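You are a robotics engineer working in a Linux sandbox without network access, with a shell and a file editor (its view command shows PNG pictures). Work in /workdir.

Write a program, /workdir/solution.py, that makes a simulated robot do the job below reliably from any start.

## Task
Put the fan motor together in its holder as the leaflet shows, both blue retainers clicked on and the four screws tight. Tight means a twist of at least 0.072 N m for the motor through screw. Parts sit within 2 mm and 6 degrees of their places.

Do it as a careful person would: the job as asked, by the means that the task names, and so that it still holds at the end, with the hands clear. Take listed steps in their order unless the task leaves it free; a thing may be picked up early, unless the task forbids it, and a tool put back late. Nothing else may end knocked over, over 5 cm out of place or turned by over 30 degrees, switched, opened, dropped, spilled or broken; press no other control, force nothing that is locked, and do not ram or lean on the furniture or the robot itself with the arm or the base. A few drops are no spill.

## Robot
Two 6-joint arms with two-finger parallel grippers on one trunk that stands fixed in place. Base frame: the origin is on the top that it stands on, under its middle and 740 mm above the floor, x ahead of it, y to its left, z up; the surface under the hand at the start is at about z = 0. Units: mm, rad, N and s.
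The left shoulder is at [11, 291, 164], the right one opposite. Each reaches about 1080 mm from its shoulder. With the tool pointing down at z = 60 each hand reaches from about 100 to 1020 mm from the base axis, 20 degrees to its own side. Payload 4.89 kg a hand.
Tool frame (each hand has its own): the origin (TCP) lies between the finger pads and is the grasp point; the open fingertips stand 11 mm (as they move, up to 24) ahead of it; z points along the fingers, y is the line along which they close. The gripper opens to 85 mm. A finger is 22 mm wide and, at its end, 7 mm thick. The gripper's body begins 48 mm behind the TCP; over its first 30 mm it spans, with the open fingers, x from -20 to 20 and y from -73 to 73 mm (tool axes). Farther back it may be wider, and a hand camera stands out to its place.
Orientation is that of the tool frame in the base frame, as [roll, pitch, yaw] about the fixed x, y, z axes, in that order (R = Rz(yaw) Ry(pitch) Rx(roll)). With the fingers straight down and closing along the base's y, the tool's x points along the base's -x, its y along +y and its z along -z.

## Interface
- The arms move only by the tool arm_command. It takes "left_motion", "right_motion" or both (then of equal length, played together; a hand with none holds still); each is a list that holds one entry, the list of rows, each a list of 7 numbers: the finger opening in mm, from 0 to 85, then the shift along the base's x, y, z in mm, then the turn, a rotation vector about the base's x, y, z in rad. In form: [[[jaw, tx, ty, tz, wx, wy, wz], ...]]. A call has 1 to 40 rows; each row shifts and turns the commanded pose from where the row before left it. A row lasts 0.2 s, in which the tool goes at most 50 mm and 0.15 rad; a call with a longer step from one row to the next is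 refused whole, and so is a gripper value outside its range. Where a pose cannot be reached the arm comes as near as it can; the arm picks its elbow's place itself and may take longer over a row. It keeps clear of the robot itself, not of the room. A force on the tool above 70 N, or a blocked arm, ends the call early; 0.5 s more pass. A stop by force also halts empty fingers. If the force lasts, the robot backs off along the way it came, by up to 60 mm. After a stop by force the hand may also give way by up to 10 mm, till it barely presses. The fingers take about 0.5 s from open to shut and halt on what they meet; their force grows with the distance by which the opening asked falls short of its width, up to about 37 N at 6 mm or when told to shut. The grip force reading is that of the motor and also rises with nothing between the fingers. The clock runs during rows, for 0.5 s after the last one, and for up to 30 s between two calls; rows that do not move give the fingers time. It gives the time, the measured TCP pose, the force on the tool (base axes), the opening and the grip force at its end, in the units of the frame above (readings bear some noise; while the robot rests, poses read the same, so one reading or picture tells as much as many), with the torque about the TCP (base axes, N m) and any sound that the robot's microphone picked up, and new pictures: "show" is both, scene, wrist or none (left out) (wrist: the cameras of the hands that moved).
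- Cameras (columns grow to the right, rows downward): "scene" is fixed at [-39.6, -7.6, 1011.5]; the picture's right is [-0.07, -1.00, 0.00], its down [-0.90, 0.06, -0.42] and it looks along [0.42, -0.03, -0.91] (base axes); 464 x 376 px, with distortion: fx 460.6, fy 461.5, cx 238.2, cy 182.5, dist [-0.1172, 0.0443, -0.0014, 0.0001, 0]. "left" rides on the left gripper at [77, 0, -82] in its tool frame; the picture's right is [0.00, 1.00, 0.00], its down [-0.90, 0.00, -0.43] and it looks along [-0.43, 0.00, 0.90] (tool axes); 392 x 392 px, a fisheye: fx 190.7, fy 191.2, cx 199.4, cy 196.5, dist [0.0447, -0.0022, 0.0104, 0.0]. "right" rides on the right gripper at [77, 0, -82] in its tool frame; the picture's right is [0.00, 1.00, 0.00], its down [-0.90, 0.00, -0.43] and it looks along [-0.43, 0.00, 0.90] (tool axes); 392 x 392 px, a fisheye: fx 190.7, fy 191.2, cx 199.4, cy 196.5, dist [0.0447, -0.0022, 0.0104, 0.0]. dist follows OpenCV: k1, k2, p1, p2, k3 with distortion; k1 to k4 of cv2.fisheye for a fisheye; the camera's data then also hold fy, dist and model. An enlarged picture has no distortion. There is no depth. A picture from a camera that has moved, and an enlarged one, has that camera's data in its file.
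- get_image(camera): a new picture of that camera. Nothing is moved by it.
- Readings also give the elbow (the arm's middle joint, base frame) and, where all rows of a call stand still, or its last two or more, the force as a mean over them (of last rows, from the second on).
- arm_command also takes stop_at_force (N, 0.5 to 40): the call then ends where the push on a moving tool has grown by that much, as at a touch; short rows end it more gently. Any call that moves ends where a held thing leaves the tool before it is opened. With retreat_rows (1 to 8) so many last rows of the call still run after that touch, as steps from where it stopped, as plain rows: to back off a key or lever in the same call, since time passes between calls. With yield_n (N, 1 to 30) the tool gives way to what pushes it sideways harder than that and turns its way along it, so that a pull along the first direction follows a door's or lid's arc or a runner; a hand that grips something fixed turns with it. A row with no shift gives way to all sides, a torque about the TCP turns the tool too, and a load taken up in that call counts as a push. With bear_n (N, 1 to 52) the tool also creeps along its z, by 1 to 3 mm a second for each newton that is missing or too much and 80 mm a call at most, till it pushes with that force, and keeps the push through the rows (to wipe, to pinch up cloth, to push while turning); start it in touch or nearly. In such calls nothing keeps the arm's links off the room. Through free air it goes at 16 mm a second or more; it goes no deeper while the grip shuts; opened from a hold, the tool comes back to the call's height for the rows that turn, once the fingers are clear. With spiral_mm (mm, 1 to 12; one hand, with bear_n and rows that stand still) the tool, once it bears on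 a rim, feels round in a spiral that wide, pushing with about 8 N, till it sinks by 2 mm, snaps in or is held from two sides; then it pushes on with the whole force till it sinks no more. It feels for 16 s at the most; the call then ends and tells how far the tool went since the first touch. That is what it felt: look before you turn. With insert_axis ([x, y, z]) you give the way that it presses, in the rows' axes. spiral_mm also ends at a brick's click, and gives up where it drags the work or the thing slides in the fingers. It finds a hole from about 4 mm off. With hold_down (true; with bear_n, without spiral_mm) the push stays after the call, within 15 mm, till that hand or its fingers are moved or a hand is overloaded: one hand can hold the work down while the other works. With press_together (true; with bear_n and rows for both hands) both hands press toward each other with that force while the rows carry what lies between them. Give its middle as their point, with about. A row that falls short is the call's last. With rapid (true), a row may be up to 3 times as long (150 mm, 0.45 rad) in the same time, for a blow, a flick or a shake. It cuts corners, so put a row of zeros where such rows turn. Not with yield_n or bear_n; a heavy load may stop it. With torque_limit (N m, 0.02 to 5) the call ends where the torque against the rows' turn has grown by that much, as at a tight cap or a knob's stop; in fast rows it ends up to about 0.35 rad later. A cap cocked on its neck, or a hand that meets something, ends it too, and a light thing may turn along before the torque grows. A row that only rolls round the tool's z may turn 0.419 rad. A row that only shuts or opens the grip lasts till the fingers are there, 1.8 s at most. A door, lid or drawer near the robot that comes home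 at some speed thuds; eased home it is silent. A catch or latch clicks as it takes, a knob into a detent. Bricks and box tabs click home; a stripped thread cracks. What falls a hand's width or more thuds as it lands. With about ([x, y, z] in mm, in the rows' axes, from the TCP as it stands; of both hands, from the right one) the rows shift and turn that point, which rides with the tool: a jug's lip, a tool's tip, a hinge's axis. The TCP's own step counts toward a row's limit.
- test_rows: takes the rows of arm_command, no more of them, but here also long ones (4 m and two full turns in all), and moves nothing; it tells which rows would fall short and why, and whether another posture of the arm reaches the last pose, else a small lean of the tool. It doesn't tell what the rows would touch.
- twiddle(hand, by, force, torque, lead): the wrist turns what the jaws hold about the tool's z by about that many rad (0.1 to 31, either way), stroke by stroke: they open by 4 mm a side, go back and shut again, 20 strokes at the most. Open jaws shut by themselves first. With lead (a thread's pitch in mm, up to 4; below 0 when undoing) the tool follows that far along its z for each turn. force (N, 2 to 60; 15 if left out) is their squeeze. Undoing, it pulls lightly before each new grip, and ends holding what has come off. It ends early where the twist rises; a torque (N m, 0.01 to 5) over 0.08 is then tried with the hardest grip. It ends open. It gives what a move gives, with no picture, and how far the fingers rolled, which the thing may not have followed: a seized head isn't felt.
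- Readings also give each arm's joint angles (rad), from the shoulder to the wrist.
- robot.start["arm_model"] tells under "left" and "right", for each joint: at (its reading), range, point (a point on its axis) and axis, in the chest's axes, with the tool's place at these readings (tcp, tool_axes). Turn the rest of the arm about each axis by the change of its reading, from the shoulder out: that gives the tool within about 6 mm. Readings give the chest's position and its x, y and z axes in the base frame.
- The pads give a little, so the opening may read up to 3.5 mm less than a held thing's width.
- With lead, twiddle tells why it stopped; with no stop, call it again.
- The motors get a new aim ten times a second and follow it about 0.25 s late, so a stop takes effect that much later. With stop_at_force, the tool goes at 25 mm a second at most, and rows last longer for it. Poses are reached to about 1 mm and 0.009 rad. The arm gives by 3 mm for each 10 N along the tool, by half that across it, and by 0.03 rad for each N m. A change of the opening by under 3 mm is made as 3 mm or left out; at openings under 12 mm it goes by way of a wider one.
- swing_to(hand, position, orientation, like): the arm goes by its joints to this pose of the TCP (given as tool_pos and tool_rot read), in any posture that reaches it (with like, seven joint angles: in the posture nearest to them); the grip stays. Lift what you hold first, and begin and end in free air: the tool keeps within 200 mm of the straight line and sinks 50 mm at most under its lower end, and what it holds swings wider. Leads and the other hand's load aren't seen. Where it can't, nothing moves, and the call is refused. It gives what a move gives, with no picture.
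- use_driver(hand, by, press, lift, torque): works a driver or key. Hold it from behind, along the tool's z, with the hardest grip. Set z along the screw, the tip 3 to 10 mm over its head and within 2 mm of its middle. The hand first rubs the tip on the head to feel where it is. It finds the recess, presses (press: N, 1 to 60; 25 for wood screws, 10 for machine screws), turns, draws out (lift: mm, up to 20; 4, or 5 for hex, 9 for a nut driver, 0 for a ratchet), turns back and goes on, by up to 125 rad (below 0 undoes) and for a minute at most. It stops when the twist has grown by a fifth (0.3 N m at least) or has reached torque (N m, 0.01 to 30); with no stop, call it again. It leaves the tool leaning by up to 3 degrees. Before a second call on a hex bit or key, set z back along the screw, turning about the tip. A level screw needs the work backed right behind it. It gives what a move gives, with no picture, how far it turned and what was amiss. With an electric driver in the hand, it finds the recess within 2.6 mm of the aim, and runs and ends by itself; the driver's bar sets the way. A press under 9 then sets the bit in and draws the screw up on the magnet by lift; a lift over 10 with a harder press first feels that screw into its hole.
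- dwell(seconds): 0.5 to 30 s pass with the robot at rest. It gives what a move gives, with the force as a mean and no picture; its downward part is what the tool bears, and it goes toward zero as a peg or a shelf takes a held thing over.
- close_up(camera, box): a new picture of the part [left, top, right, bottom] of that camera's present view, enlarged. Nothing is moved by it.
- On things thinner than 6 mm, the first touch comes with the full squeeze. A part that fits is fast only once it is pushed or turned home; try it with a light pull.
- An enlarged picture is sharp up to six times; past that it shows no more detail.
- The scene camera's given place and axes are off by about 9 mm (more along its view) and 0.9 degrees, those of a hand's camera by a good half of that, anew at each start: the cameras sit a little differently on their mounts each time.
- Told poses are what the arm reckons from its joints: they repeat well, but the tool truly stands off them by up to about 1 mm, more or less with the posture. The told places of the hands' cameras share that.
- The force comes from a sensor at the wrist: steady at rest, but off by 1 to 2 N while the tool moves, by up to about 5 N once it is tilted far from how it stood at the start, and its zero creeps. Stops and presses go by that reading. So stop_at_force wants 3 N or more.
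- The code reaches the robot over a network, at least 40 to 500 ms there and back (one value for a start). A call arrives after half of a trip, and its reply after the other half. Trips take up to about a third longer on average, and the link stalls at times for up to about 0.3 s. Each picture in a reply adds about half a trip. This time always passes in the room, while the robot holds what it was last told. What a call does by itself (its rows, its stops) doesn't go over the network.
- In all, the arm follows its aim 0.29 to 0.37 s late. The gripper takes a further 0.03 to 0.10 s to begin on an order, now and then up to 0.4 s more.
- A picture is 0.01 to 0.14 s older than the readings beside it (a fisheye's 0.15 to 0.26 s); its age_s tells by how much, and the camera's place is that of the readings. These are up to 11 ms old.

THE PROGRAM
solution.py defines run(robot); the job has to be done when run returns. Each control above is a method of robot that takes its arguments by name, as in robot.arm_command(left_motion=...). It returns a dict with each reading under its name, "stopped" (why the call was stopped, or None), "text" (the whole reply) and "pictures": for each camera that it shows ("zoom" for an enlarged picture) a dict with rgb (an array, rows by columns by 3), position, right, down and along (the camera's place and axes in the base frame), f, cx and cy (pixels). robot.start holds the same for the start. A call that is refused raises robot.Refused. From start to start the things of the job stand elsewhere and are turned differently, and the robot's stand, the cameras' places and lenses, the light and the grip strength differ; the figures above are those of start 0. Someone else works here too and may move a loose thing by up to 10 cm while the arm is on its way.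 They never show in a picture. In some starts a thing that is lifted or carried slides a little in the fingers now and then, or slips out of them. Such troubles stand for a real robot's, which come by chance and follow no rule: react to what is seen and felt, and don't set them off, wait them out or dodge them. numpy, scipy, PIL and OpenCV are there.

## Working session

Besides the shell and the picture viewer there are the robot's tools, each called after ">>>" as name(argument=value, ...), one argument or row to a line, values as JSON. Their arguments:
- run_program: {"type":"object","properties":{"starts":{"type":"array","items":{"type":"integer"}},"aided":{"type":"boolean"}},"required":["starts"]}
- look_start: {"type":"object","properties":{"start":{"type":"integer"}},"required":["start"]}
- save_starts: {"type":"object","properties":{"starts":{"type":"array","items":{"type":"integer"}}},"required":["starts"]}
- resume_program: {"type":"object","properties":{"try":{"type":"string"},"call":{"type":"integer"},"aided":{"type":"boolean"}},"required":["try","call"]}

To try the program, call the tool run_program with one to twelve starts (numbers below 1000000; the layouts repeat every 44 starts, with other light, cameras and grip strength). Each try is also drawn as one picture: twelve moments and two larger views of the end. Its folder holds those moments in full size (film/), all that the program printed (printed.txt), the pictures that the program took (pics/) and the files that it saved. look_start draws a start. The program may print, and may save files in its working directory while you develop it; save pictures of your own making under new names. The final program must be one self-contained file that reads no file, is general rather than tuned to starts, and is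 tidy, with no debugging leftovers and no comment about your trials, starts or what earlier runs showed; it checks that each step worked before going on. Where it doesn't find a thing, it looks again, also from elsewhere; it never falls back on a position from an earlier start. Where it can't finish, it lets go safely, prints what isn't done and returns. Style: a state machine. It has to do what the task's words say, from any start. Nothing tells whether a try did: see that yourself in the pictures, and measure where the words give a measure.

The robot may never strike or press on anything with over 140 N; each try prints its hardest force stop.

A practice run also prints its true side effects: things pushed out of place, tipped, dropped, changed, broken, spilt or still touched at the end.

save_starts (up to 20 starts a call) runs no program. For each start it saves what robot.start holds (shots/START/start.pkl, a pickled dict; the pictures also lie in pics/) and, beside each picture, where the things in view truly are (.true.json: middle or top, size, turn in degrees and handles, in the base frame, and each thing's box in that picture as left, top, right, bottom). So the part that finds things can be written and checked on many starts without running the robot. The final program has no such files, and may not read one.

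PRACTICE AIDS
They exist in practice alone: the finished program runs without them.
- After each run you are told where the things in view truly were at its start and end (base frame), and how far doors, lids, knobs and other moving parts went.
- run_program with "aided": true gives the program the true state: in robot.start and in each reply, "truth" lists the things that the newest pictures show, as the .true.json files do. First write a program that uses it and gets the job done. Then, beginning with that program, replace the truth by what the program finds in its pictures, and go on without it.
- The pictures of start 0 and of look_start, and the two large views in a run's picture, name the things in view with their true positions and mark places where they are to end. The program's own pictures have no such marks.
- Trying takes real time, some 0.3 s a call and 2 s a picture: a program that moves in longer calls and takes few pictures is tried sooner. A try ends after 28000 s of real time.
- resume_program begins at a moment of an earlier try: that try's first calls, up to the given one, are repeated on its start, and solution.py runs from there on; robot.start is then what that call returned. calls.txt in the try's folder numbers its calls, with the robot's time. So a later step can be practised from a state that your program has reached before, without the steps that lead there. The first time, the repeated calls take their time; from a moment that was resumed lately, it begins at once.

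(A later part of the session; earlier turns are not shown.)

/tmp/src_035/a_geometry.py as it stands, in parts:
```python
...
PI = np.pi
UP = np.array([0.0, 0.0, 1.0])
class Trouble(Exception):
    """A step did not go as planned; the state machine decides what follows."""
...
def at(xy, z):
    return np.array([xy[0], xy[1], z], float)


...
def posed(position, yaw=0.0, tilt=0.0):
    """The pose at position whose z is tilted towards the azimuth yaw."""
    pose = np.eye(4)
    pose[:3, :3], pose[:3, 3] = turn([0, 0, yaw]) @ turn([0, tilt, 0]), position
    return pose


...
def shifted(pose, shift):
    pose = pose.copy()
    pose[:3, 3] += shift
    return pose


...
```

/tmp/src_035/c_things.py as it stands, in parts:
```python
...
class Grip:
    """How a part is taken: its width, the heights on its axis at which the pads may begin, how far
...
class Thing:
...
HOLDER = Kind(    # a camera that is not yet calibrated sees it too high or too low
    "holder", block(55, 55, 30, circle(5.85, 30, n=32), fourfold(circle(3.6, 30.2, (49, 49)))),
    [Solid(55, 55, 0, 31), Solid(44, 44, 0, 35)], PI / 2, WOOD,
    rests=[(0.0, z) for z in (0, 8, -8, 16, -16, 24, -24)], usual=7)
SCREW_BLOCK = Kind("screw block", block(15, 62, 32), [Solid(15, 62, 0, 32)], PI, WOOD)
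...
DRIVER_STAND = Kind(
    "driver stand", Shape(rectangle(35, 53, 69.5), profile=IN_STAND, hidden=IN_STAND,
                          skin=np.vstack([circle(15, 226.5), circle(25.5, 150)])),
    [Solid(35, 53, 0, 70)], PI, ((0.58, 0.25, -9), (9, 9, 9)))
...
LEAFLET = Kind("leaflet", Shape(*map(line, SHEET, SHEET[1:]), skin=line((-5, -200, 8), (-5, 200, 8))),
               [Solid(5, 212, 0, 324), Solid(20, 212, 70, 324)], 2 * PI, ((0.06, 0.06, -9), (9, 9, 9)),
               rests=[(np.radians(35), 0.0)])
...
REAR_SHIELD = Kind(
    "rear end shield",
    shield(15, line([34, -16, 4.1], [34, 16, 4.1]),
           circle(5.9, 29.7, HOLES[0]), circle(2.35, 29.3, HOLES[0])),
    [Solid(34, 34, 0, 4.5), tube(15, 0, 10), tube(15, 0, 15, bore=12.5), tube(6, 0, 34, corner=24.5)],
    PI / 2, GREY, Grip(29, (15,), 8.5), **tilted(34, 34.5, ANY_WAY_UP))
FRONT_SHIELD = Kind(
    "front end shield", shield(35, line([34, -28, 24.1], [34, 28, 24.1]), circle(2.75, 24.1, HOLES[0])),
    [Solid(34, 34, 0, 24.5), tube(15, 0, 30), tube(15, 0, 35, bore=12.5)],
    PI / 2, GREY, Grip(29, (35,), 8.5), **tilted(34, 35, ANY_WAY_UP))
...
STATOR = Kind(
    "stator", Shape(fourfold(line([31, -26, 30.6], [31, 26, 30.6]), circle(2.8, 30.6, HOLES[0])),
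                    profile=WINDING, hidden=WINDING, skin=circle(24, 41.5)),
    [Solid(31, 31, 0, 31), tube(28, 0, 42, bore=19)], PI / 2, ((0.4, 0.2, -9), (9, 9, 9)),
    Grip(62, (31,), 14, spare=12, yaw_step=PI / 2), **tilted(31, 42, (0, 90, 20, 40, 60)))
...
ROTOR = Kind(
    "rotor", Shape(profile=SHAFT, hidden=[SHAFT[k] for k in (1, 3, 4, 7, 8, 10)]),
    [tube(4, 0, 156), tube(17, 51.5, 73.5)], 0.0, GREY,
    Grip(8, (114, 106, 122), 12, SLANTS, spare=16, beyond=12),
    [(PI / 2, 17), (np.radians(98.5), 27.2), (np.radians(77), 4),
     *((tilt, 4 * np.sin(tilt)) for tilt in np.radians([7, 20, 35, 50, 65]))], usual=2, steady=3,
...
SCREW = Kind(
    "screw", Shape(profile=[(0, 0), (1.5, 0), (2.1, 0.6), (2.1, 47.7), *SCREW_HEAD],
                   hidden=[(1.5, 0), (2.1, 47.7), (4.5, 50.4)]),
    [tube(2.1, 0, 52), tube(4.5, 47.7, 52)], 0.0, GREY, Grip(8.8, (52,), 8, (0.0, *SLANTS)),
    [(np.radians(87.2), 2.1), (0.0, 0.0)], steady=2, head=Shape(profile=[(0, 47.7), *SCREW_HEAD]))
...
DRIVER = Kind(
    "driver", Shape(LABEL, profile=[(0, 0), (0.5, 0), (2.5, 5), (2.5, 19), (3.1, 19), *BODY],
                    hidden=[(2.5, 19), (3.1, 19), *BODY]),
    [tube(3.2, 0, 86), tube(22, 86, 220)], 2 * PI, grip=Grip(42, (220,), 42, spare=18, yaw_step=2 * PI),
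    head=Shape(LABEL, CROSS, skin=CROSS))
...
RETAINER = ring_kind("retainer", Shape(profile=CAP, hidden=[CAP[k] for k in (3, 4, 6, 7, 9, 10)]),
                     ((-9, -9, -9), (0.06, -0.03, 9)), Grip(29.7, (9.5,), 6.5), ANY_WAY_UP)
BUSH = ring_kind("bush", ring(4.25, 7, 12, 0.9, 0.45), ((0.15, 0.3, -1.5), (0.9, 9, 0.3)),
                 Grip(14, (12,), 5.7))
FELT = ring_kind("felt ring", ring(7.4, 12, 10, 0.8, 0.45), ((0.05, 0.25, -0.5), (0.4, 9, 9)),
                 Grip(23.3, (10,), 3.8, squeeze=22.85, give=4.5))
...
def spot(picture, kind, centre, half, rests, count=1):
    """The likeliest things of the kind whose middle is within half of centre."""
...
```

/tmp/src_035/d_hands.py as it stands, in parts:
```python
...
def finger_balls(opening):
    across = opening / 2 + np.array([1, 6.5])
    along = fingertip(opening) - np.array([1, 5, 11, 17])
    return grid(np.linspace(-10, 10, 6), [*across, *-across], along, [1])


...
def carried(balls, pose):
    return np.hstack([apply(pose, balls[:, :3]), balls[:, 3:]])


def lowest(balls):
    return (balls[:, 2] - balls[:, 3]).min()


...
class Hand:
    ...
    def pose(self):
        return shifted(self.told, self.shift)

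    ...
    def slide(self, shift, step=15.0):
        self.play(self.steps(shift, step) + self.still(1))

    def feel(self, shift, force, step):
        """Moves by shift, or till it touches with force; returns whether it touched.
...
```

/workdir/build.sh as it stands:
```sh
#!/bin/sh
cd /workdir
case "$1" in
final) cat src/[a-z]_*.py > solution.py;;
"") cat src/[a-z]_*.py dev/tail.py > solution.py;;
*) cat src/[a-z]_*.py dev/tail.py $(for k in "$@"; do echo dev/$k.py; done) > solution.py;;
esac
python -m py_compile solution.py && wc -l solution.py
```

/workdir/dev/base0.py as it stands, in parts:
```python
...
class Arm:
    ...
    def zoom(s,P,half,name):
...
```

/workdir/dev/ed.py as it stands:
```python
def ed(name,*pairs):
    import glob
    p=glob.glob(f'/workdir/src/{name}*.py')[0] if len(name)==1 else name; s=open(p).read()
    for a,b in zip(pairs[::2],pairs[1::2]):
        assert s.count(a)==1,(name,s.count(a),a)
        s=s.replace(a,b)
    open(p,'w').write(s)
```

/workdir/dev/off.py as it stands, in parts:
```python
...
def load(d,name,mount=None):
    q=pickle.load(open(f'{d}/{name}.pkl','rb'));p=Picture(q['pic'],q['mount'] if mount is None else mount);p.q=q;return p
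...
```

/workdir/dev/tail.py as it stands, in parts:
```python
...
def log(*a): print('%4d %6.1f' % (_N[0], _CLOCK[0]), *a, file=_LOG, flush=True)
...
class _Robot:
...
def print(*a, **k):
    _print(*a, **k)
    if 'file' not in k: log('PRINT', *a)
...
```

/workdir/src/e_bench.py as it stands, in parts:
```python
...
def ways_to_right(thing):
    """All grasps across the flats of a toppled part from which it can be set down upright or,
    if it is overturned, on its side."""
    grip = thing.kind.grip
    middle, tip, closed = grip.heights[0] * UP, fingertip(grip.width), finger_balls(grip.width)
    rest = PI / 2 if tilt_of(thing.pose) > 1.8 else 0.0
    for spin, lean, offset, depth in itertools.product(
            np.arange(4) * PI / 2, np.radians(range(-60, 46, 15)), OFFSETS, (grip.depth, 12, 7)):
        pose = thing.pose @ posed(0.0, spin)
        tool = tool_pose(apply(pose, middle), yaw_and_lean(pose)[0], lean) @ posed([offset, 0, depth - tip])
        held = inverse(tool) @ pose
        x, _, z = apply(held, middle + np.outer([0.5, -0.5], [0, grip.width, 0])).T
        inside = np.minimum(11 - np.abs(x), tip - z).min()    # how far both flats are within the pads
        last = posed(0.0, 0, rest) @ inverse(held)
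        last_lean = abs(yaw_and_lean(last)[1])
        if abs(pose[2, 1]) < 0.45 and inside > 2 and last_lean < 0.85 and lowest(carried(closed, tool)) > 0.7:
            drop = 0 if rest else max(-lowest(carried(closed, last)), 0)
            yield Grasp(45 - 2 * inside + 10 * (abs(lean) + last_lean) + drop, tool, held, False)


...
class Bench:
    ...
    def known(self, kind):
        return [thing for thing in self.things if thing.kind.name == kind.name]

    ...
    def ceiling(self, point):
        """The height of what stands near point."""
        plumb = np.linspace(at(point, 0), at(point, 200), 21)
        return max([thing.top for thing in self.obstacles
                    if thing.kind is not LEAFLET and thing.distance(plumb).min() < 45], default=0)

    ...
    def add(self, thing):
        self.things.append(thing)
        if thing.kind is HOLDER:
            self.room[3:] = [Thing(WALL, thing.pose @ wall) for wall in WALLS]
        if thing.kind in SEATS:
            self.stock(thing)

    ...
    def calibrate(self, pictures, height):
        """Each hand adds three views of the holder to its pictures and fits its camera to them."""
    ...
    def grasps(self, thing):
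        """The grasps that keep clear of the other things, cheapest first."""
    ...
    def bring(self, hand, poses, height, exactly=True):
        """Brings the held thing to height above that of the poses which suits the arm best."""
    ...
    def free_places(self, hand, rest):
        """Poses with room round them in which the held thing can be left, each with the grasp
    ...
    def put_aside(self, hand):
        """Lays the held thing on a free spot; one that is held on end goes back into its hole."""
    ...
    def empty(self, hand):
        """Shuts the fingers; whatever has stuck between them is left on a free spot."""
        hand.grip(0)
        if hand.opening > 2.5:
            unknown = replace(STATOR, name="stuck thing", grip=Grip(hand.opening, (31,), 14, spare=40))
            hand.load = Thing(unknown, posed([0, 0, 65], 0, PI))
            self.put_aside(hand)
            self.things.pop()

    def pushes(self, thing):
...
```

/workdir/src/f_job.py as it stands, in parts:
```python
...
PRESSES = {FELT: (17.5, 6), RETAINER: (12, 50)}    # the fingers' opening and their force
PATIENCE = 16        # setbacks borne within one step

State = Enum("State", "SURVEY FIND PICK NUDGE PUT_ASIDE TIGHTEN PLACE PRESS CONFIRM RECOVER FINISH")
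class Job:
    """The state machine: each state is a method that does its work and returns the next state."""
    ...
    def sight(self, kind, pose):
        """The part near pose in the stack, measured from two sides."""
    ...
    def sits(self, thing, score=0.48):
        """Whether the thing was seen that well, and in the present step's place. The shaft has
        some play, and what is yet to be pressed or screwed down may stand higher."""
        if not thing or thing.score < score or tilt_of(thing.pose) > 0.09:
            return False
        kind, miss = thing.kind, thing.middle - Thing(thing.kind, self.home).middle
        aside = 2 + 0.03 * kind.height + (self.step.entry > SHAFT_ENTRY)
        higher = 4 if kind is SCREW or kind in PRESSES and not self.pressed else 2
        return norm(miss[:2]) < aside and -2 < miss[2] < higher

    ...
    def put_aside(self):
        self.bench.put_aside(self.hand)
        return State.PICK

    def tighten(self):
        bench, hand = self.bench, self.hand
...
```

View /workdir/runs/036_start41/film.png

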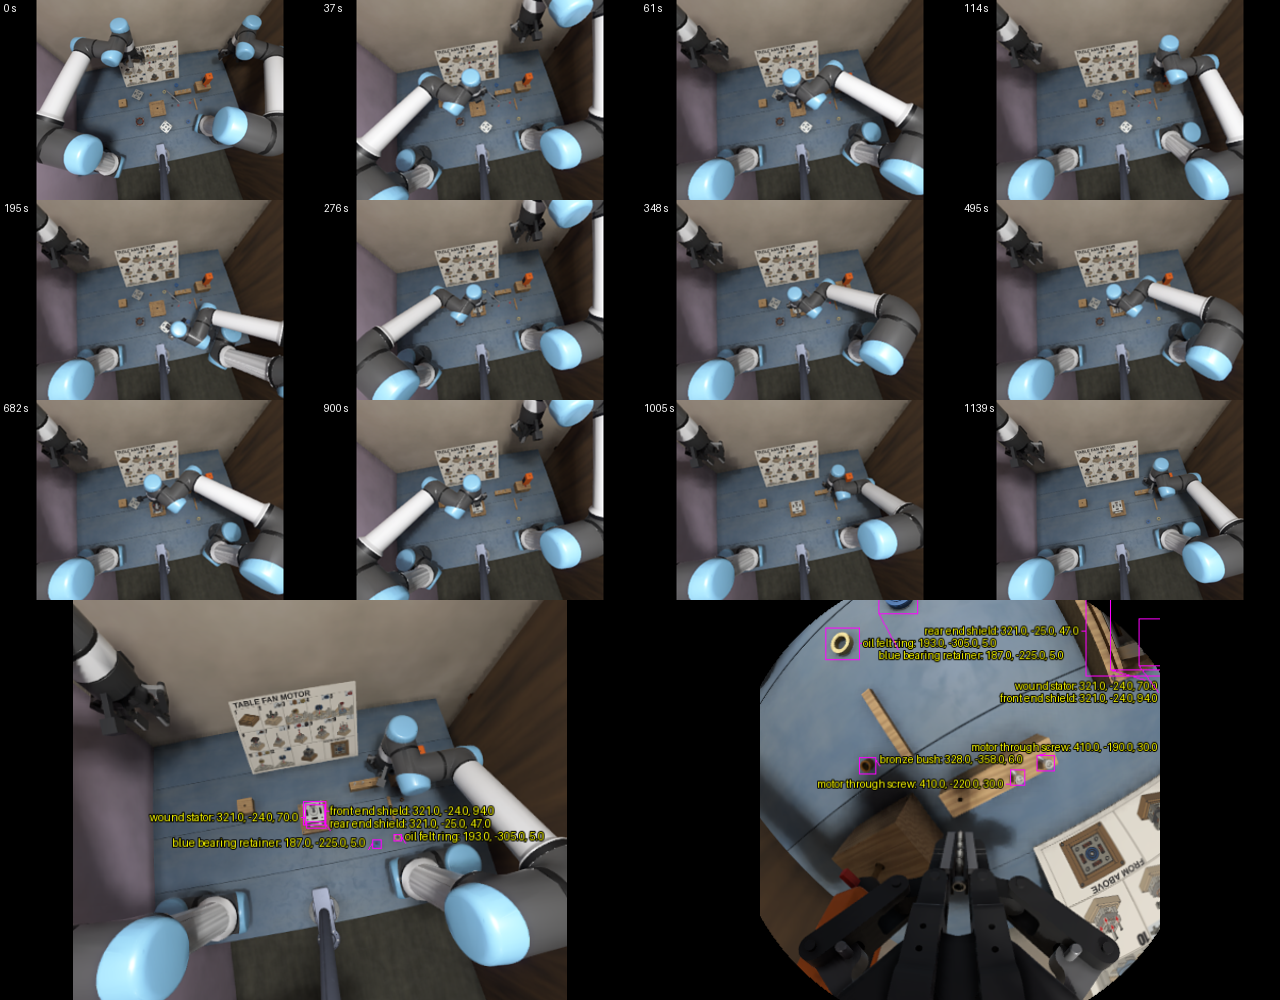

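```bash
cd /workdir
ls runs/036_start41 runs/036_start41/pics | tail -30; tail -75 runs/036_start41/calls.txt | cut -c1-150
```

```text
513_zoom.json
513_zoom.png
521_zoom.json
521_zoom.png
526_zoom.json
526_zoom.png
537_zoom.json
537_zoom.png
542_zoom.json
542_zoom.png
547_zoom.json
547_zoom.png
554_zoom.json
554_zoom.png
559_zoom.json
559_zoom.png
569_zoom.json
569_zoom.png
572_zoom.json
572_zoom.png
575_zoom.json
575_zoom.png
582_zoom.json
582_zoom.png
587_zoom.json
587_zoom.png
591_zoom.json
591_zoom.png
603_zoom.json
603_zoom.png
483 881.0 s arm_command
484 885.0 s arm_command
485 886.4 s arm_command
486 888.6 s arm_command
487 888.7 s test_rows
488 891.1 s arm_command
489 891.1 s close_up
490 891.4 s test_rows
491 900.1 s arm_command
492 901.6 s arm_command
493 901.7 s close_up
494 904.0 s test_rows
495 911.3 s arm_command
496 911.4 s test_rows
497 916.9 s arm_command
498 917.0 s close_up
499 917.6 s test_rows
500 920.0 s arm_command
501 921.5 s arm_command
502 924.3 s arm_command
503 925.6 s arm_command
504 927.3 s arm_command
505 927.4 s close_up
506 927.7 s test_rows
507 933.2 s arm_command
508 933.4 s test_rows
509 937.0 s arm_command
510 937.0 s close_up
511 938.2 s arm_command
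512 942.8 s arm_command
513 943.9 s arm_command
514 952.1 s arm_command
515 953.5 s arm_command
516 955.6 s arm_command
517 955.8 s test_rows
518 958.1 s arm_command
519 958.2 s close_up
520 958.4 s test_rows
521 963.2 s arm_command
522 963.2 s close_up
523 965.2 s test_rows
524 969.8 s arm_command
525 969.8 s close_up
526 970.5 s test_rows
527 972.8 s arm_command
528 974.3 s arm_command
529 977.1 s arm_command
530 978.4 s arm_command
531 980.1 s arm_command
532 980.2 s close_up
533 980.5 s test_rows
534 984.0 s arm_command
535 984.2 s test_rows
536 988.0 s arm_command
537 988.0 s close_up
538 989.2 s arm_command
539 989.4 s test_rows
540 991.8 s arm_command
541 991.8 s close_up
542 993.0 s arm_command
543 993.2 s test_rows
544 997.6 s arm_command
545 999.9 s arm_command
546 1004.8 s arm_command
547 1006.0 s arm_command
548 1007.4 s arm_command
549 1008.7 s arm_command
550 1010.7 s test_rows
551 1013.0 s arm_command
552 1013.1 s close_up
553 1014.5 s arm_command
554 1045.8 s arm_command
555 1077.0 s arm_command
556 1108.1 s arm_command
557 1139.2 s arm_command
```

```bash
cd /workdir && python - <<'E'
from PIL import Image,ImageDraw
ns=[542,547,569,572,575,582,587,591,603,559]
S=Image.new('RGB',(1500,600))
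for i,n in enumerate(ns):
    im=Image.open(f'runs/036_start41/pics/{n}_zoom.png').convert('RGB').resize((300,300));ImageDraw.Draw(im).text((4,4),str(n),fill='yellow');S.paste(im,(300*(i%5),300*(i//5)))
S.save('t.png')
E
cat dev/tail.py | head -120
```

```text
# ======================================================== development only
import pickle as _pickle, time as _time, traceback as _tb, sys as _sys
np.set_printoptions(precision=2, suppress=True, linewidth=220)
_LOG = open('log.txt', 'w'); _META = []; _N = [0]; _JOB = [None]; _TRUTH = {}; _CLOCK = [0.0]
_NAME = {'rear end shield': REAR_SHIELD, 'wound stator': STATOR, 'front end shield': FRONT_SHIELD, 'motor rotor': ROTOR, 'black spacer sleeve': SLEEVE,
         'oil felt ring': FELT, 'bronze bush': BUSH, 'red thrust washer': WASHER, 'blue bearing retainer': RETAINER, 'motor through screw': SCREW}
def log(*a): print('%4d %6.1f' % (_N[0], _CLOCK[0]), *a, file=_LOG, flush=True)
def _show(t):
    p = t.pose
    return '%s foot %s mid %s yaw %.1f tilt %.1f sc %.2f' % (t.kind.name, p[:3, 3], t.middle, np.degrees(yaw_of(p)), np.degrees(tilt_of(p)), t.score)
def _true(kind, point):
    c = [t for t in _TRUTH.get('now', []) if _NAME.get(t['name']) is kind or (kind is DRIVER and 'driver' in t['name'])]
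    if not c: return ''
    t = min(c, key=lambda t: norm(np.subtract(t['centre'], point)))
    return '| TRUE %s yaw %s tilt %s z %s d=%s' % (t['centre'], t.get('yaw'), t.get('tilt'), t.get('foot_top_z'), np.subtract(point, t['centre']))
def _rot(e): return Rotation.from_euler('xyz', e).as_matrix()
class _Robot:
    def __init__(s, r): s._r = r; s.start = r.start; s.Refused = r.Refused
    def __getattr__(s, name):
        f = getattr(s._r, name)
        def call(**k):
            _N[0] += 1
            try: r = f(**k)
            except s.Refused as e:
                log('  REFUSED', name, e); raise
            _CLOCK[0] = r.get('clock', _CLOCK[0])
            if name == 'close_up': _TRUTH['now'] = r.get('truth', [])
            elif name == 'test_rows':
                if 'short' in r['text']: log('  test', r['text'][:5], r['text'].split('(')[1][:150])
            else:
                side = k.get('hand') or ('left' if 'left_motion' in k else 'right')
                why = (r['stopped'] or '').replace('the force on the tool changed by as much as was asked', 'TOUCH').split('; the commanded')[0].split('): ', 1)[-1]
                log('   .', name[:3], side[0], len(k.get(side + '_motion', [[]])[0]), {a: b for a, b in k.items() if 'motion' not in a} or '', np.array(r[side + '_tool_pos']), np.degrees(yaw_and_lean(_rot(r[side + '_tool_rot']))).round(), 'F', np.array(r[side + '_ft_force']),
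                    'w', r[side + '_gripper_width'], 'g', r[side + '_grip_force'], why, r.get('heard') or '', r.get('turned') or '')
                if name == 'use_driver': log('   text', [l for l in r['text'].split('\n') if not any(q in l for q in ('tool_', '_force', 'torque:', 'gripper_w', 'joint', 'elbow', 'chest', 'clock'))])
            return r
        return call
def _wrap(owner, name, after=None, before=None):
    f = getattr(owner, name)
    def g(*a, **k):
        if before: before(*a, **k)
        try: r = f(*a, **k)
        except Trouble as e:
            if after and name in ('check_load',): after(None, *a, **k)
            raise
        if after: after(r, *a, **k)
        return r
    setattr(owner, name, g)
def _look(p, h, point, radius):
    _META.append(dict(n=_N[0], side=h.side, told=h.told, opening=h.opening, mount=h.mount, bias=h.bias, shift=h.shift, point=np.array(point), radius=radius, who=_sys._getframe(2).f_code.co_name,
                      load=h.load and (h.load.kind.name, h.load.pose), truth=_TRUTH['now'], step=_JOB[0].done))
    _pickle.dump(_META, open('meta.pkl', 'wb'))
_wrap(Hand, 'look', _look)
_wrap(Hand, 'calibrate', lambda r, h, *a: log('calibrated', h.side, h.mount[:3, 3], Rotation.from_matrix(h.mount[:3, :3]).as_rotvec() * 1000, 'bias', h.bias, 'holder', r[:2, 3], np.degrees(yaw_of(r))))
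_follow = follow
def follow(p, held):
    t = _follow(p, held)
    if t.score < 0.5: log('  follow', '%.2f' % t.score, (inverse(p.tool) @ t.pose)[:3, 3])
    return t
def _load(r, h):
    if not h.load: return log('load gone')
    t = Thing(h.load.kind, h.pose @ h.load.pose, h.load.score)
    log('load', h.side, 'in tool', h.load.pose[:3, 3], _show(t), _true(t.kind, t.middle))
_wrap(Hand, 'check_load', _load, lambda h: log('  nominal', h.load.pose[:3, 3]))
_wrap(Bench, 'add', lambda r, b, t: log('found', _show(t)))
_wrap(Bench, 'seek', lambda r, b, k, p, *a: log('seek', k.name, p, '->', r and _show(r), _true(k, p if r is None else r.middle)))
_wrap(Bench, 'find_leaflet', lambda r, b: log('leaflet', [_show(t) for t in b.known(LEAFLET)]))
_wrap(Bench, 'examine', lambda r, b, h, t, a: log('examined', _show(t), _true(t.kind, t.middle)))
_wrap(Bench, 'approach', lambda r, b, t: log('grasp', r.hand.side, r.tool[:3, 3], np.degrees(yaw_and_lean(r.tool)), 'held', r.held[:3, 3], '' if r.direct else 'INDIRECT'))
_wrap(Bench, 'lower', lambda r, b, h, e, home: log('lowered foot', h.foot, 'home', home))
_wrap(Job, 'sight', lambda r, j, k, p: log('sighted', _show(r), 'miss', r.middle - Thing(k, p).middle, _true(k, r.middle)))
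_locate = locate
def locate(pictures, kind, *a):
    r = _locate(pictures, kind, *a)
    log('  locate', kind.name, ['%.2f t%.0f a%.0f %s' % (t.score, np.degrees(tilt_of(t.pose)), np.degrees(np.arctan2(t.pose[1, 2], t.pose[0, 2])), t.middle.round()) for t in r[:3]])
    return r
_measure = measure
def measure(pictures, kind, *a):
    t = _measure(pictures, kind, *a)
    log('  measure', kind.name, '%.2f' % t.score, 'tint', pictures[0].tint(kind.shape, t.pose))
    return t
for _s in State:
    def _b(j, _s=_s):
        log('== STATE', _s.name, j.done, STEPS[j.done].kind.name if j.done < len(STEPS) else '', 'cpu %.0f' % _time.process_time())
        _pickle.dump(dict(state=_s.name, done=j.done, hand=j.hand.outward, things=[(t.kind.name, t.pose) for t in j.bench.things], stack=[(t.kind.name, t.pose) for t in j.bench.stack]), open('state_%d.pkl' % _N[0], 'wb'))
    _wrap(Job, _s.name.lower(), None, _b)
_print = print
def print(*a, **k):
    _print(*a, **k)
    if 'file' not in k: log('PRINT', *a)
def run(robot):
    job = _JOB[0] = Job(_Robot(robot))
    try: job.run()
    except Exception:
        log(_tb.format_exc()); raise
    log('END done', job.done, 'cpu %.0f' % _time.process_time())
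```

View /workdir/t.png

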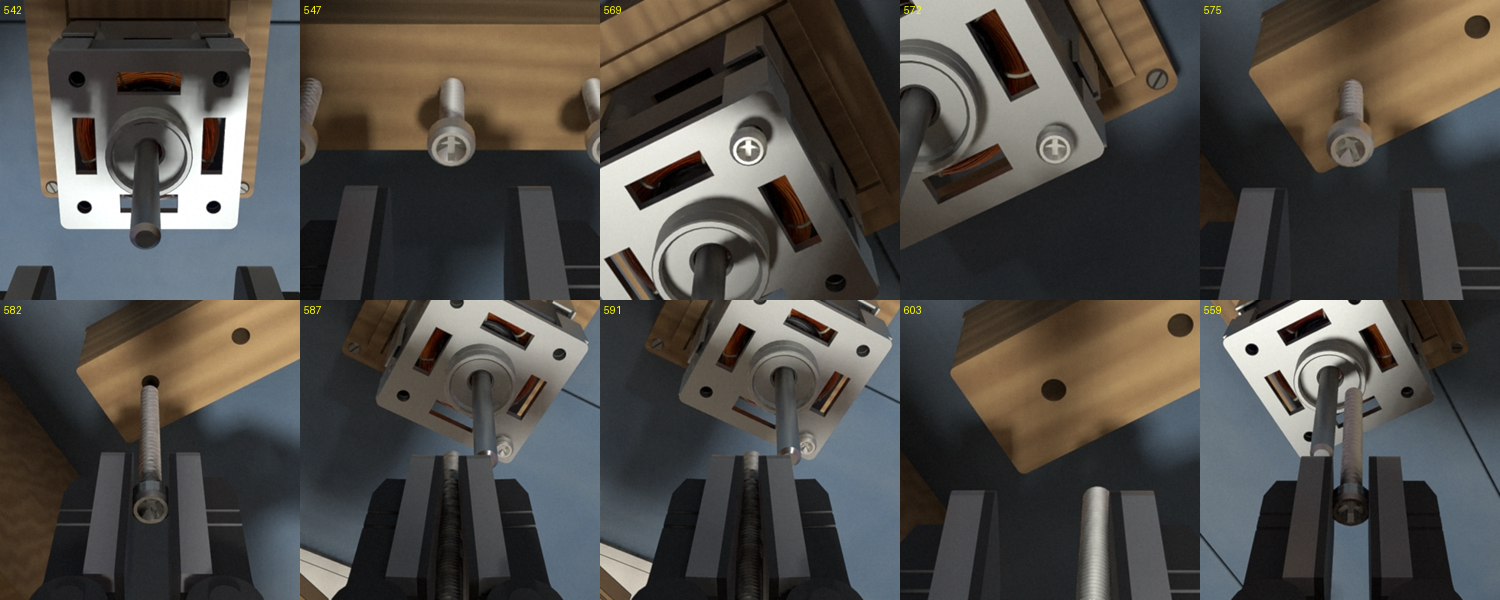

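```bash
cd /workdir && for n in 554 559 575 582 587 591 603; do python -c "
import json;d=json.load(open('runs/036_start41/pics/${n}_zoom.json'));print($n,{k:v for k,v in d.items() if k in('position','along','right','age_s')})"; done; ls runs/036_start41; ls runs/036_start41/film; grep -c . runs/036_start38/calls.txt; ls runs/036_start38/pics | grep png | sed 's/_zoom.png//' | sort -n | tr '\n' ' ' | cut -c1-2600
```

```text
554 {'position': [333.1, -249.8, 186.2], 'right': [-0.0008, 1.0, 0.0013], 'along': [0.4353, 0.0016, -0.9003], 'age_s': 0.227}
559 {'position': [381.0, 67.5, 329.4], 'right': [0.8859, -0.4638, -0.0003], 'along': [-0.2023, -0.3859, -0.9001], 'age_s': 0.2}
575 {'position': [342.9, -241.6, 187.2], 'right': [0.4948, 0.8689, -0.0029], 'along': [0.3739, -0.2158, -0.902], 'age_s': 0.224}
582 {'position': [343.4, -240.9, 187.6], 'right': [0.502, 0.8649, 0.0058], 'along': [0.3737, -0.2109, -0.9033], 'age_s': 0.228}
587 {'position': [228.2, -85.8, 329.4], 'right': [-0.4708, 0.8823, 0.001], 'along': [0.3776, 0.2025, -0.9036], 'age_s': 0.219}
591 {'position': [228.6, -85.5, 328.4], 'right': [-0.4709, 0.8821, -0.0044], 'along': [0.3849, 0.201, -0.9008], 'age_s': 0.203}
603 {'position': [343.5, -241.4, 187.3], 'right': [0.4982, 0.867, 0.0038], 'along': [0.3766, -0.2124, -0.9017], 'age_s': 0.215}
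calls.txt
film
film.png
pics
printed.txt
solution.py
00_0s.png
01_37s.png
02_61s.png
03_114s.png
04_195s.png
05_276s.png
06_348s.png
07_495s.png
08_682s.png
09_900s.png
10_1005s.png
11_1139s.png
2100
000_left.png 000_right.png 000_scene.png 006 007 008 009 010 011 017 019 020 021 022 023 027 028 029 030 031 032 039 043 047 054 058 062 068 075 079 086 089 093 096 102 106 110 113 117 120 124 127 133 134 135 136 137 138 141 142 143 144 146 147 152 153 154 155 156 157 161 162 163 164 165 166 172 176 179 182 186 189 195 198 202 205 210 214 217 218 219 220 221 222 225 226 227 228 229 230 236 237 238 239 240 241 244 245 246 247 248 249 253 256 259 262 265 269 273 276 281 285 288 291 294 295 296 297 298 299 303 306 309 312 315 318 322 325 328 331 334 340 343 346 352 361 364 374 377 380 388 391 400 404 407 416 419 432 436 451 454 460 467 470 482 485 503 506 512 519 522 535 540 543 550 553 562 565 569 570 571 572 573 574 579 580 581 582 583 584 587 588 589 590 591 592 597 600 606 614 619 719 829 832 835 842 845 857 860 863 866 871 880 885 896 899 902 906 911 919 924 936 939 942 945 950 957 962 974 977 982 985 992 997 1008 1011 1015 1023 1028 1048 1051 1054 1061 1067 1076 1079 1082 1089 1094 1118 1121 1125 1132 1137 1149 1162 1170 1182 1193 1196 1199 1202 1205 1212 1224 1232 1237 1248 1251 1254 1261 1264 1274 1278 1281 1284 1288 1289 1290 1291 1293 1294 1299 1300 1301 1302 1303 1304 1307 1308 1309 1310 1311 1312 1315 1318 1321 1324 1327 1330 1335 1336 1337 1338 1339 1340 1343 1344 1345 1346 1347 1348 1353 1354 1355 1356 1357 1358 1361 1362 1363 1364 1365 1366 1369 1372 1377 1378 1379 1380 1381 1382 1386 1387 1388 1389 1390 1391 1396 1397 1398 1399 1400 1401 1404 1405 1406 1407 1408 1409 1412 1415 1420 1421 1422 1423 1424 1425 1428 1431 1436 1437 1438 1439 1440 1441 1447 1448 1449 1450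 1451 1452 1455 1456 1457 1458 1459 1460 1463 1466 1469 1472 1475 1478 1483 1484 1485 1486 1487 1488 1491 1492 1493 1494 1495 1496 1501 1502 1503 1504 1505 1506 1509 1510 1511 1512 1513 1514 1519 1520 1521 1522 1523 1524 1527 1528 1529 1530 1531 1532 1537 1538 1539 1540 1541 1542 1546 1547 1548 1549 1550 1551 1554 1557 1562 1563 1564 1565 1566 1567 1570 1573 1578 1579 1580 1581 1582 1583 1588 1589 1590 1591 1592 1593 1596 1597 1598 1599 1600 1601 1604 1607 1611 1614 1619 1620 1621 1622 1623 1624 1627 1628 1629 1630 1631 1632 1637 1638 1639 1640 1641 1642 1645 1646 1647 1648 1649 1650 1653 1656 1661 1662 1663 1664 1665 1666 1669 1670 1671 1672 1673 1674 1679 1680 1681 1682 1683 1684 1687 1688 1689 1690 1691 1692 1695 1698 1703 1704 1705 1706 1707 1708 1711 1714 1720 1721 1722 1723 1724 1725 1730 1731 1732 1733 1734 1735 1738 1739 1740 1741 1742 1743 1746 1749 1752 1755 1758 1761 1766 1767 1768 1769 1770 1771 1774 1775 1776 1777 1778 1779 1784 1785 1786 1787 1788 1789 1792 1793 1794 
```

```bash
cd /workdir && python - <<'E'
from PIL import Image,ImageDraw
def sheet(run,ns,out,w=5,s=300):
    S=Image.new('RGB',(w*s,s*((len(ns)+w-1)//w)))
    for i,n in enumerate(ns):
        im=Image.open(f'runs/{run}/pics/{n:03d}_zoom.png').convert('RGB').resize((s,s));ImageDraw.Draw(im).text((4,4),str(n),fill='yellow');S.paste(im,(s*(i%w),s*(i//w)))
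    S.save(out)
sheet('036_start38',[1248,1251,1261,1264,1274,1278,1281,1284,1315,1318],'t.png')
sheet('036_start38',[600,606,614,619,719,829,832,857,866,871],'t2.png')
E
sed -n '/def routes/,/def park/p' src/e_bench.py | head -5 >/dev/null
```

```text
(no output)
```

View /workdir/t.png

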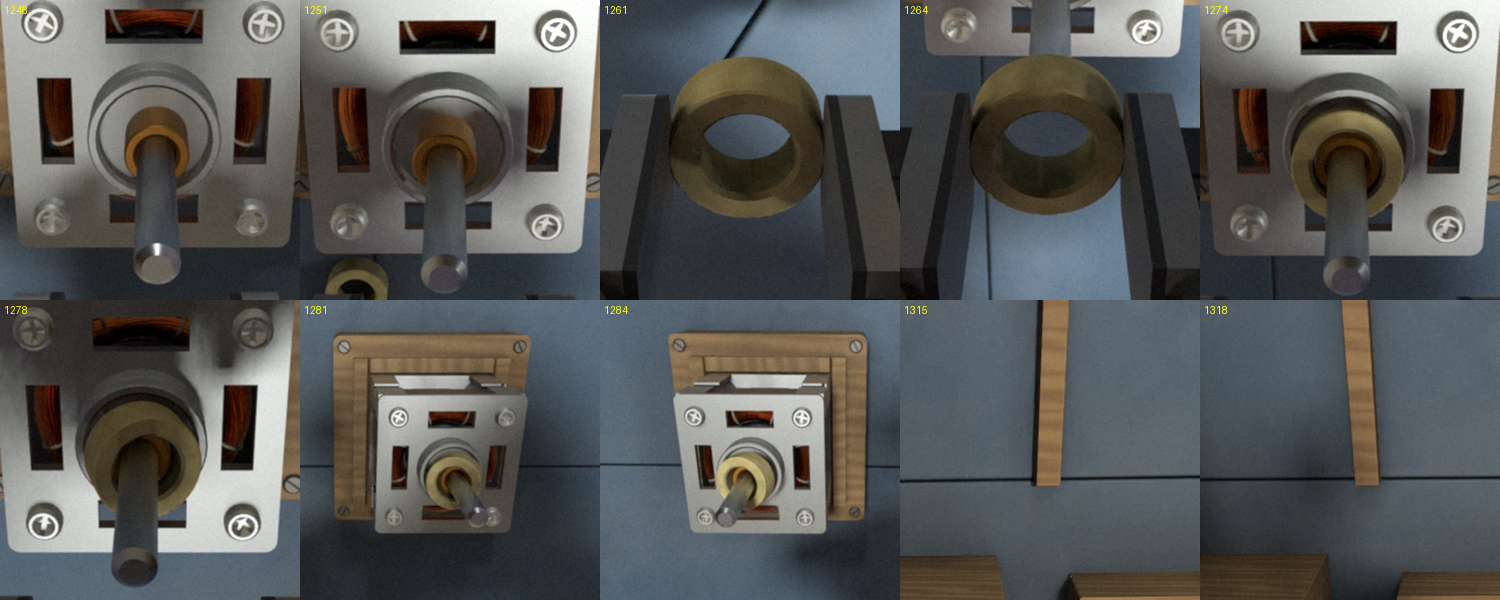

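View /workdir/t2.png

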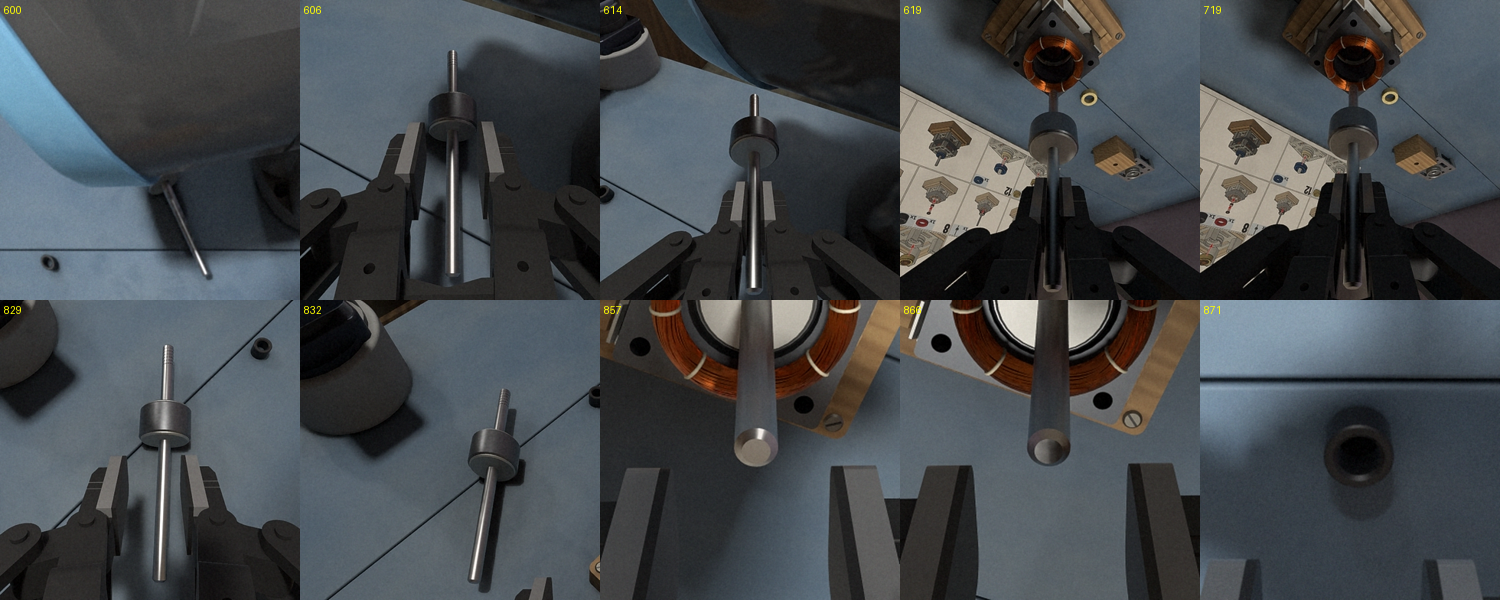

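```bash
cd /workdir && export OMP_NUM_THREADS=1 && cp -r src /tmp/src_036 && python - <<'E'
exec(open('/workdir/dev/ed.py').read())
ed('e', '''        """Shuts the fingers; whatever has stuck between them is left on a free spot."""
        hand.grip(0)
        if hand.opening > 2.5:
            unknown = replace(STATOR, name="stuck thing", grip=Grip(hand.opening, (31,), 14, spare=40))
            hand.load = Thing(unknown, posed([0, 0, 65], 0, PI))
            self.put_aside(hand)
            self.things.pop()
''', '''        """Shuts the fingers; whatever has stuck between them is left on a free spot. There they
        loosen and slide down along it, so that it does not stay hooked on one of them."""
        for _ in range(3):
            hand.grip(0)
            if hand.opening < 2.5:
                return
            grip = Grip(hand.opening, (31,), 14, spare=85 - hand.opening)
            hand.load = Thing(replace(STATOR, name="stuck thing", grip=grip), posed([0, 0, 65], 0, PI))
            try:
                places = itertools.islice(self.free_places(hand, np.eye(4)), 5)
                self.bring(hand, [pose for _, pose in places], 55, exactly=False)
            finally:
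                hand.load, self.tiles = None, {}
            for opening in (0, grip.width + 4):
                hand.grip(opening)
                hand.feel(-(hand.tips + 4) * UP, 4, 2)
            hand.grip(85)
            hand.slide((80 - hand.tips) * UP, 10)
        raise Trouble(f"something stays between the {hand.side} hand's fingers")
''', '''        grip = thing.kind.grip
        for grasp in self.grasps(thing):
            height = max(thing.top + 25, 60) - lowest(carried(finger_balls(grip.width), grasp.tool))
''', '''        grip = thing.kind.grip
        hover = max(thing.top + 25, self.ceiling(thing.middle) + 20 if thing.bottom > 25 else 60)
        for grasp in self.grasps(thing):
            height = hover - lowest(carried(finger_balls(grip.width), grasp.tool))
''')
ed('f', '''        higher = 4 if kind is SCREW or kind in PRESSES and not self.pressed else 2
''', '''        higher = 2 if self.pressed else PROUD.get(kind, 2)
''', '''PATIENCE = 16 ''', '''PROUD = {SCREW: 4, RETAINER: 4, FELT: 13}          # how much too high they may stand until driven home
PATIENCE = 16 ''', '''        self.bench.put_aside(self.hand)
        return State.PICK
''', '''        self.bench.put_aside(self.hand)
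        self.bench.empty(self.hand)
        return State.PICK
''')
E
python - <<'E'
import glob
for r,ps in (('036_start38',[1264,1274,1278,1281,1284]),('036_start41',[582,587,591,603])):
    c=[l.split() for l in open(f'/workdir/runs/{r}/calls.txt') if 'close_up' in l]
    z=sorted(int(p.split('/')[-1].split('_')[0]) for p in glob.glob(f'/workdir/runs/{r}/pics/*zoom.png'))
    print(r,len(c),len(z),[(p,c[z.index(p)][0]) for p in ps])
E
ls shots | tr '\n' ' '; grep -h "STATE PRESS .* felt" -A 16 runs/035_start109/log.txt | cut -c1-150 | tail -18
```

```text
036_start38 769 769 [(1264, '1197'), (1274, '1207'), (1278, '1211'), (1281, '1214'), (1284, '1217')]
036_start41 132 132 [(582, '532'), (587, '537'), (591, '541'), (603, '552')]
0 1 10 11 12 13 14 15 16 17 18 19 2 3 4 44 45 46 47 5 6 7 8 88 89 9 --
1035 2055.1 == STATE PRESS 16 felt ring cpu 251
1036 2056.6    . arm l 2  [319.4  74.  209.3] [-90.   0.] F [-0.1 -0.4 -1.3] w 17.2 g 0.0   
1037 2057.8    . arm l 2  [319.4  73.9 209.3] [-90.   0.] F [ 0.3 -0.2 -1.1] w 17.2 g 0.1   
1038 2058.9    . arm l 2  [319.8  73.2 209.4] [-90.   0.] F [ 0.2 -0.4 -1.2] w 17.2 g 0.0   
1039 2063.1    . arm l 17 {'stop_at_force': 5} [320.4  73.2 145.1] [-90.   0.] F [ 0.1 -0.2 -0.6] w 17.2 g 0.1   
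1040 2064.3    . arm l 2  [319.5  73.8 142.6] [-90.   0.] F [-0.1  0.1 -0.9] w 17.2 g 0.1   
1041 2065.5    . arm l 2  [319.6  74.1 140.4] [-90.   0.] F [ 0.2 -0.3 -0.7] w 17.2 g 0.0   
1042 2066.6    . arm l 2  [319.3  73.8 139.8] [-90.   0.] F [-1.   0.2  3.2] w 17.7 g 0.2   
1043 2067.8    . arm l 2  [319.3  73.8 139.3] [-90.   0.] F [-1.7  0.6  6.1] w 17.2 g 0.7   
1044 2069.2    . arm l 3  [319.1  73.8 143. ] [-90.   0.] F [ 0.1  0.  -1. ] w 21.2 g 0.0   
1045 2070.3    . arm l 2  [319.1  73.7 143. ] [-90.   0.] F [-0.2 -0.3 -1.3] w 29.2 g 0.1   
1046 2072.3    . arm l 6  [319.1  74.1 209.1] [-90.   0.] F [ 0.  -0.5 -1.2] w 29.6 g 0.1   
1046 2072.3 == STATE CONFIRM 16 felt ring cpu 251
1048 2074.9    . arm l 8  [319.4  73.  208.7] [-90.   0.] F [ 0.1 -0.4 -1.2] w 29.2 g 0.1   
1051 2080.1    . arm l 20  [319.3  73.1 209.9] [-0.  0.] F [ 0.5 -0.3 -0.6] w 29.6 g 0.0   
1052 2080.1   measure felt ring 0.64 tint [ 0.15  0.32 -0.89]
1052 2080.1 sighted felt ring foot [320.32  74.49 105.88] mid [320.31  74.5  110.88] yaw -0.1 tilt 0.2 sc 0.64 miss [-0.47  0.93 -0.12] | TRUE [320.0,
```

>>> save_starts(
  starts=[38,41],
)

```text
shots/38: start.pkl, pics/000_scene.true.json, pics/000_right.true.json, pics/000_left.true.json
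shots/41: start.pkl, pics/000_scene.true.json, pics/000_right.true.json, pics/000_left.true.json
```

```bash
cd /workdir && export OMP_NUM_THREADS=1 && grep -h "found \(batten\|rotor stand\|screw block\|driver stand\|holder\)" runs/035_start114/log.txt runs/035_start112/log.txt runs/035_start109/log.txt | cut -c13-110 && cat > dev/mkresume.py <<'E'
import pickle,sys,numpy as np
n,body=int(sys.argv[1]),open(sys.argv[2]).read()
s=pickle.load(open(f'/workdir/shots/{n}/start.pkl','rb'))
def plain(v):
    if isinstance(v,dict): return {k:plain(x) for k,x in v.items() if k not in('rgb','truth','text','scene')}
    if isinstance(v,(list,tuple,np.ndarray)): return [plain(x) for x in v]
    return v.item() if isinstance(v,np.generic) else v
open('/workdir/dev/resume.py','w').write('''

# ======================================================== development only: resume
_START = %r
for _p in _START['pictures'].values(): _p['rgb'] = np.zeros((392, 392, 3))
def _resumed(robot):
    r = _Robot(robot); r.start = _START
    job = _JOB[0] = Job(r); now = r.dwell(seconds=0.5)
    for h in job.bench.hands.values(): h.reply = now; h.jaw = h.opening
    job.hand = min(job.bench.hands.values(), key=lambda h: h.pose[2, 3]); job.surveyed = True
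    return job
def _recalibrate(job):
    b = job.bench; keep = b.known(HOLDER)[0].pose
    global adjust
    _a = adjust
    def adjust(*a, **k):
        x, share = _a(*a, **k)
        return x, (max(share, 0.5) if len(a[3]) == 9 else share)
    pictures = {h: [] for h in b.hands.values()}
    b.calibrate(pictures, 240); adjust = _a
    d = at((b.known(HOLDER)[0].pose - keep)[:2, 3], 0); log('moved by', d)
    for t in b.obstacles:
        if t.kind is not HOLDER: t.pose = shifted(t.pose, d)
def _go(job, state):
    job.survey = lambda: state
    job.run(); log('END done', job.done)
''' % plain(s) + body)
E
cat > /tmp/r38.py <<'E'
def run(robot):
    job = _resumed(robot); b = job.bench; P = lambda z, yaw=0, dx=0, dy=0: posed([320 + dx, 75.5 + dy, z], yaw)
    b.add(Thing(HOLDER, posed([320, 75, 0])))
    b.things += [Thing(SCREW_BLOCK, posed([410, -135, 0])), Thing(DRIVER_STAND, posed([419, -285, 0])), Thing(RETAINER, posed([202, -173, 0])), Thing(LEAFLET, posed([539, 75, 0], 0, np.radians(35)))]
    b.stack = [Thing(REAR_SHIELD, P(30)), Thing(STATOR, P(49)), Thing(ROTOR, P(8)), Thing(FRONT_SHIELD, P(76)), Thing(BUSH, P(106)), Thing(DRIVER, posed([419, -285, 6], -PI / 2))]
    job.done, job.offered = 16, True
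    _recalibrate(job); job.hand = b.hands[-1]
    b.stack[3] = job.sight(FRONT_SHIELD, b.stack[3].pose)
    _go(job, State.CONFIRM)
E
python dev/mkresume.py 38 /tmp/r38.py && ./build.sh resume
```

```text
found holder foot [314.11 -23.01   8.  ] mid [314.11 -23.01  25.5 ] yaw -0.1 tilt 0.0 sc 0.83
found driver stand foot [ 420.82 -385.      0.  ] mid [ 420.82 -385.     35.  ] yaw -0.1 tilt 0.0 
found screw block foot [ 410.97 -234.32    0.  ] mid [ 410.97 -234.32   16.  ] yaw -0.1 tilt 0.0 s
found rotor stand foot [405.51 219.99   0.  ] mid [405.51 219.99  20.  ] yaw -0.1 tilt 0.0 sc 0.96
found batten foot [ 306.13 -308.98    0.  ] mid [ 306.13 -308.98    4.5 ] yaw 0.0 tilt 0.0 sc 0.94
found holder foot [315.66 -27.84   8.  ] mid [315.66 -27.84  25.5 ] yaw -0.1 tilt 0.0 sc 0.72
found driver stand foot [ 419.78 -385.67    0.  ] mid [ 419.78 -385.67   35.  ] yaw -0.0 tilt 0.0 
found screw block foot [ 409.14 -235.41    0.  ] mid [ 409.14 -235.41   16.  ] yaw -0.1 tilt 0.0 s
found rotor stand foot [405.51 219.2    0.  ] mid [405.51 219.2   20.  ] yaw 0.0 tilt 0.0 sc 0.97
found batten foot [ 303.84 -310.13    0.  ] mid [ 303.84 -310.13    4.5 ] yaw -0.0 tilt 0.0 sc 0.9
found holder foot [323.68  72.94   0.  ] mid [323.68  72.94  17.5 ] yaw 0.1 tilt 0.0 sc 0.76
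found driver stand foot [ 420.02 -284.66    0.  ] mid [ 420.02 -284.66   35.  ] yaw 0.1 tilt 0.0 s
found screw block foot [ 409.96 -134.07    0.  ] mid [ 409.96 -134.07   16.  ] yaw -0.1 tilt 0.0 s
found rotor stand foot [405.79 319.66   0.  ] mid [405.79 319.66  20.  ] yaw -0.1 tilt 0.0 sc 0.97
found batten foot [ 304.56 -209.9     0.  ] mid [ 304.56 -209.9     4.5 ] yaw 0.0 tilt 0.0 sc 0.94
2005 solution.py
```

>>> resume_program(
  try="036_start38",
  call=1211,
  aided=true,
)

```text
start 38: the program ran to its end; ended at 3214 s after 362 calls; force stops 0; side effects: none; picture: runs/038_start38/film.png
truly, at the start (base frame, mm): rear end shield middle [442.0, 19.0, 17.0], turned -113.0 degrees; wound stator middle [439.0, 254.0, 21.0], turned -105.0 degrees; front end shield middle [405.0, 388.0, 18.0], turned -177.0 degrees; motor rotor middle [105.0, 269.0, 17.0], turned 117.0 degrees; black spacer sleeve middle [162.0, 138.0, 5.0], turned -72.0 degrees; oil felt ring middle [356.0, 183.0, 5.0], turned -2.0 degrees; red thrust washer middle [349.0, -261.0, 2.0], turned -82.0 degrees; oil felt ring middle [209.0, 3.0, 5.0], turned 75.0 degrees; bronze bush middle [274.0, 164.0, 6.0], turned 77.0 degrees; red thrust washer middle [242.0, -234.0, 2.0], turned -113.0 degrees; blue bearing retainer middle [278.0, -101.0, 5.0], turned -63.0 degrees; blue bearing retainer middle [202.0, -173.0, 5.0], turned -81.0 degrees; motor through screw middle [410.0, -90.0, 30.0], turned -90.0 degrees; motor through screw middle [410.0, -120.0, 30.0], turned -90.0 degrees; motor through screw middle [410.0, -150.0, 30.0], turned -90.0 degrees; motor through screw middle [410.0, -180.0, 30.0], turned -90.0 degrees
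truly, at the end (base frame, mm): rear end shield middle [320.0, 75.0, 47.0], turned -90.0 degrees; wound stator middle [320.0, 76.0, 70.0], turned -90.0 degrees; front end shield middle [320.0, 76.0, 93.0], turned -180.0 degrees; motor rotor middle [320.0, 76.0, 86.0], turned 79.0 degrees; black spacer sleeve middle [321.0, 76.0, 86.0], turned -73.0 degrees; oil felt ring middle [320.0, 76.0, 111.0], turned -37.0 degrees; bronze bush middle [320.0, 76.0, 112.0], turned -73.0 degrees; red thrust washer middle [321.0, 76.0, 93.0], turned -86.0 degrees; oil felt ring middle [320.0, 75.0, 45.0], turned 77.0 degrees; bronze bush middle [320.0, 76.0, 46.0], turned 78.0 degrees; red thrust washer middle [320.0, 76.0, 56.0], turned -80.0 degrees; blue bearing retainer middle [320.0, 75.0, 51.0], turned -62.0 degrees; blue bearing retainer middle [320.0, 76.0, 116.0], turned -66.0 degrees; motor through screw middle [296.0, 100.0, 78.0], turned -10.0 degrees; motor through screw middle [344.0, 51.0, 78.0], turned 178.0 degrees; motor through screw middle [295.0, 51.0, 78.0], turned -118.0 degrees
confirm: the felt ring does not sit in its place
```

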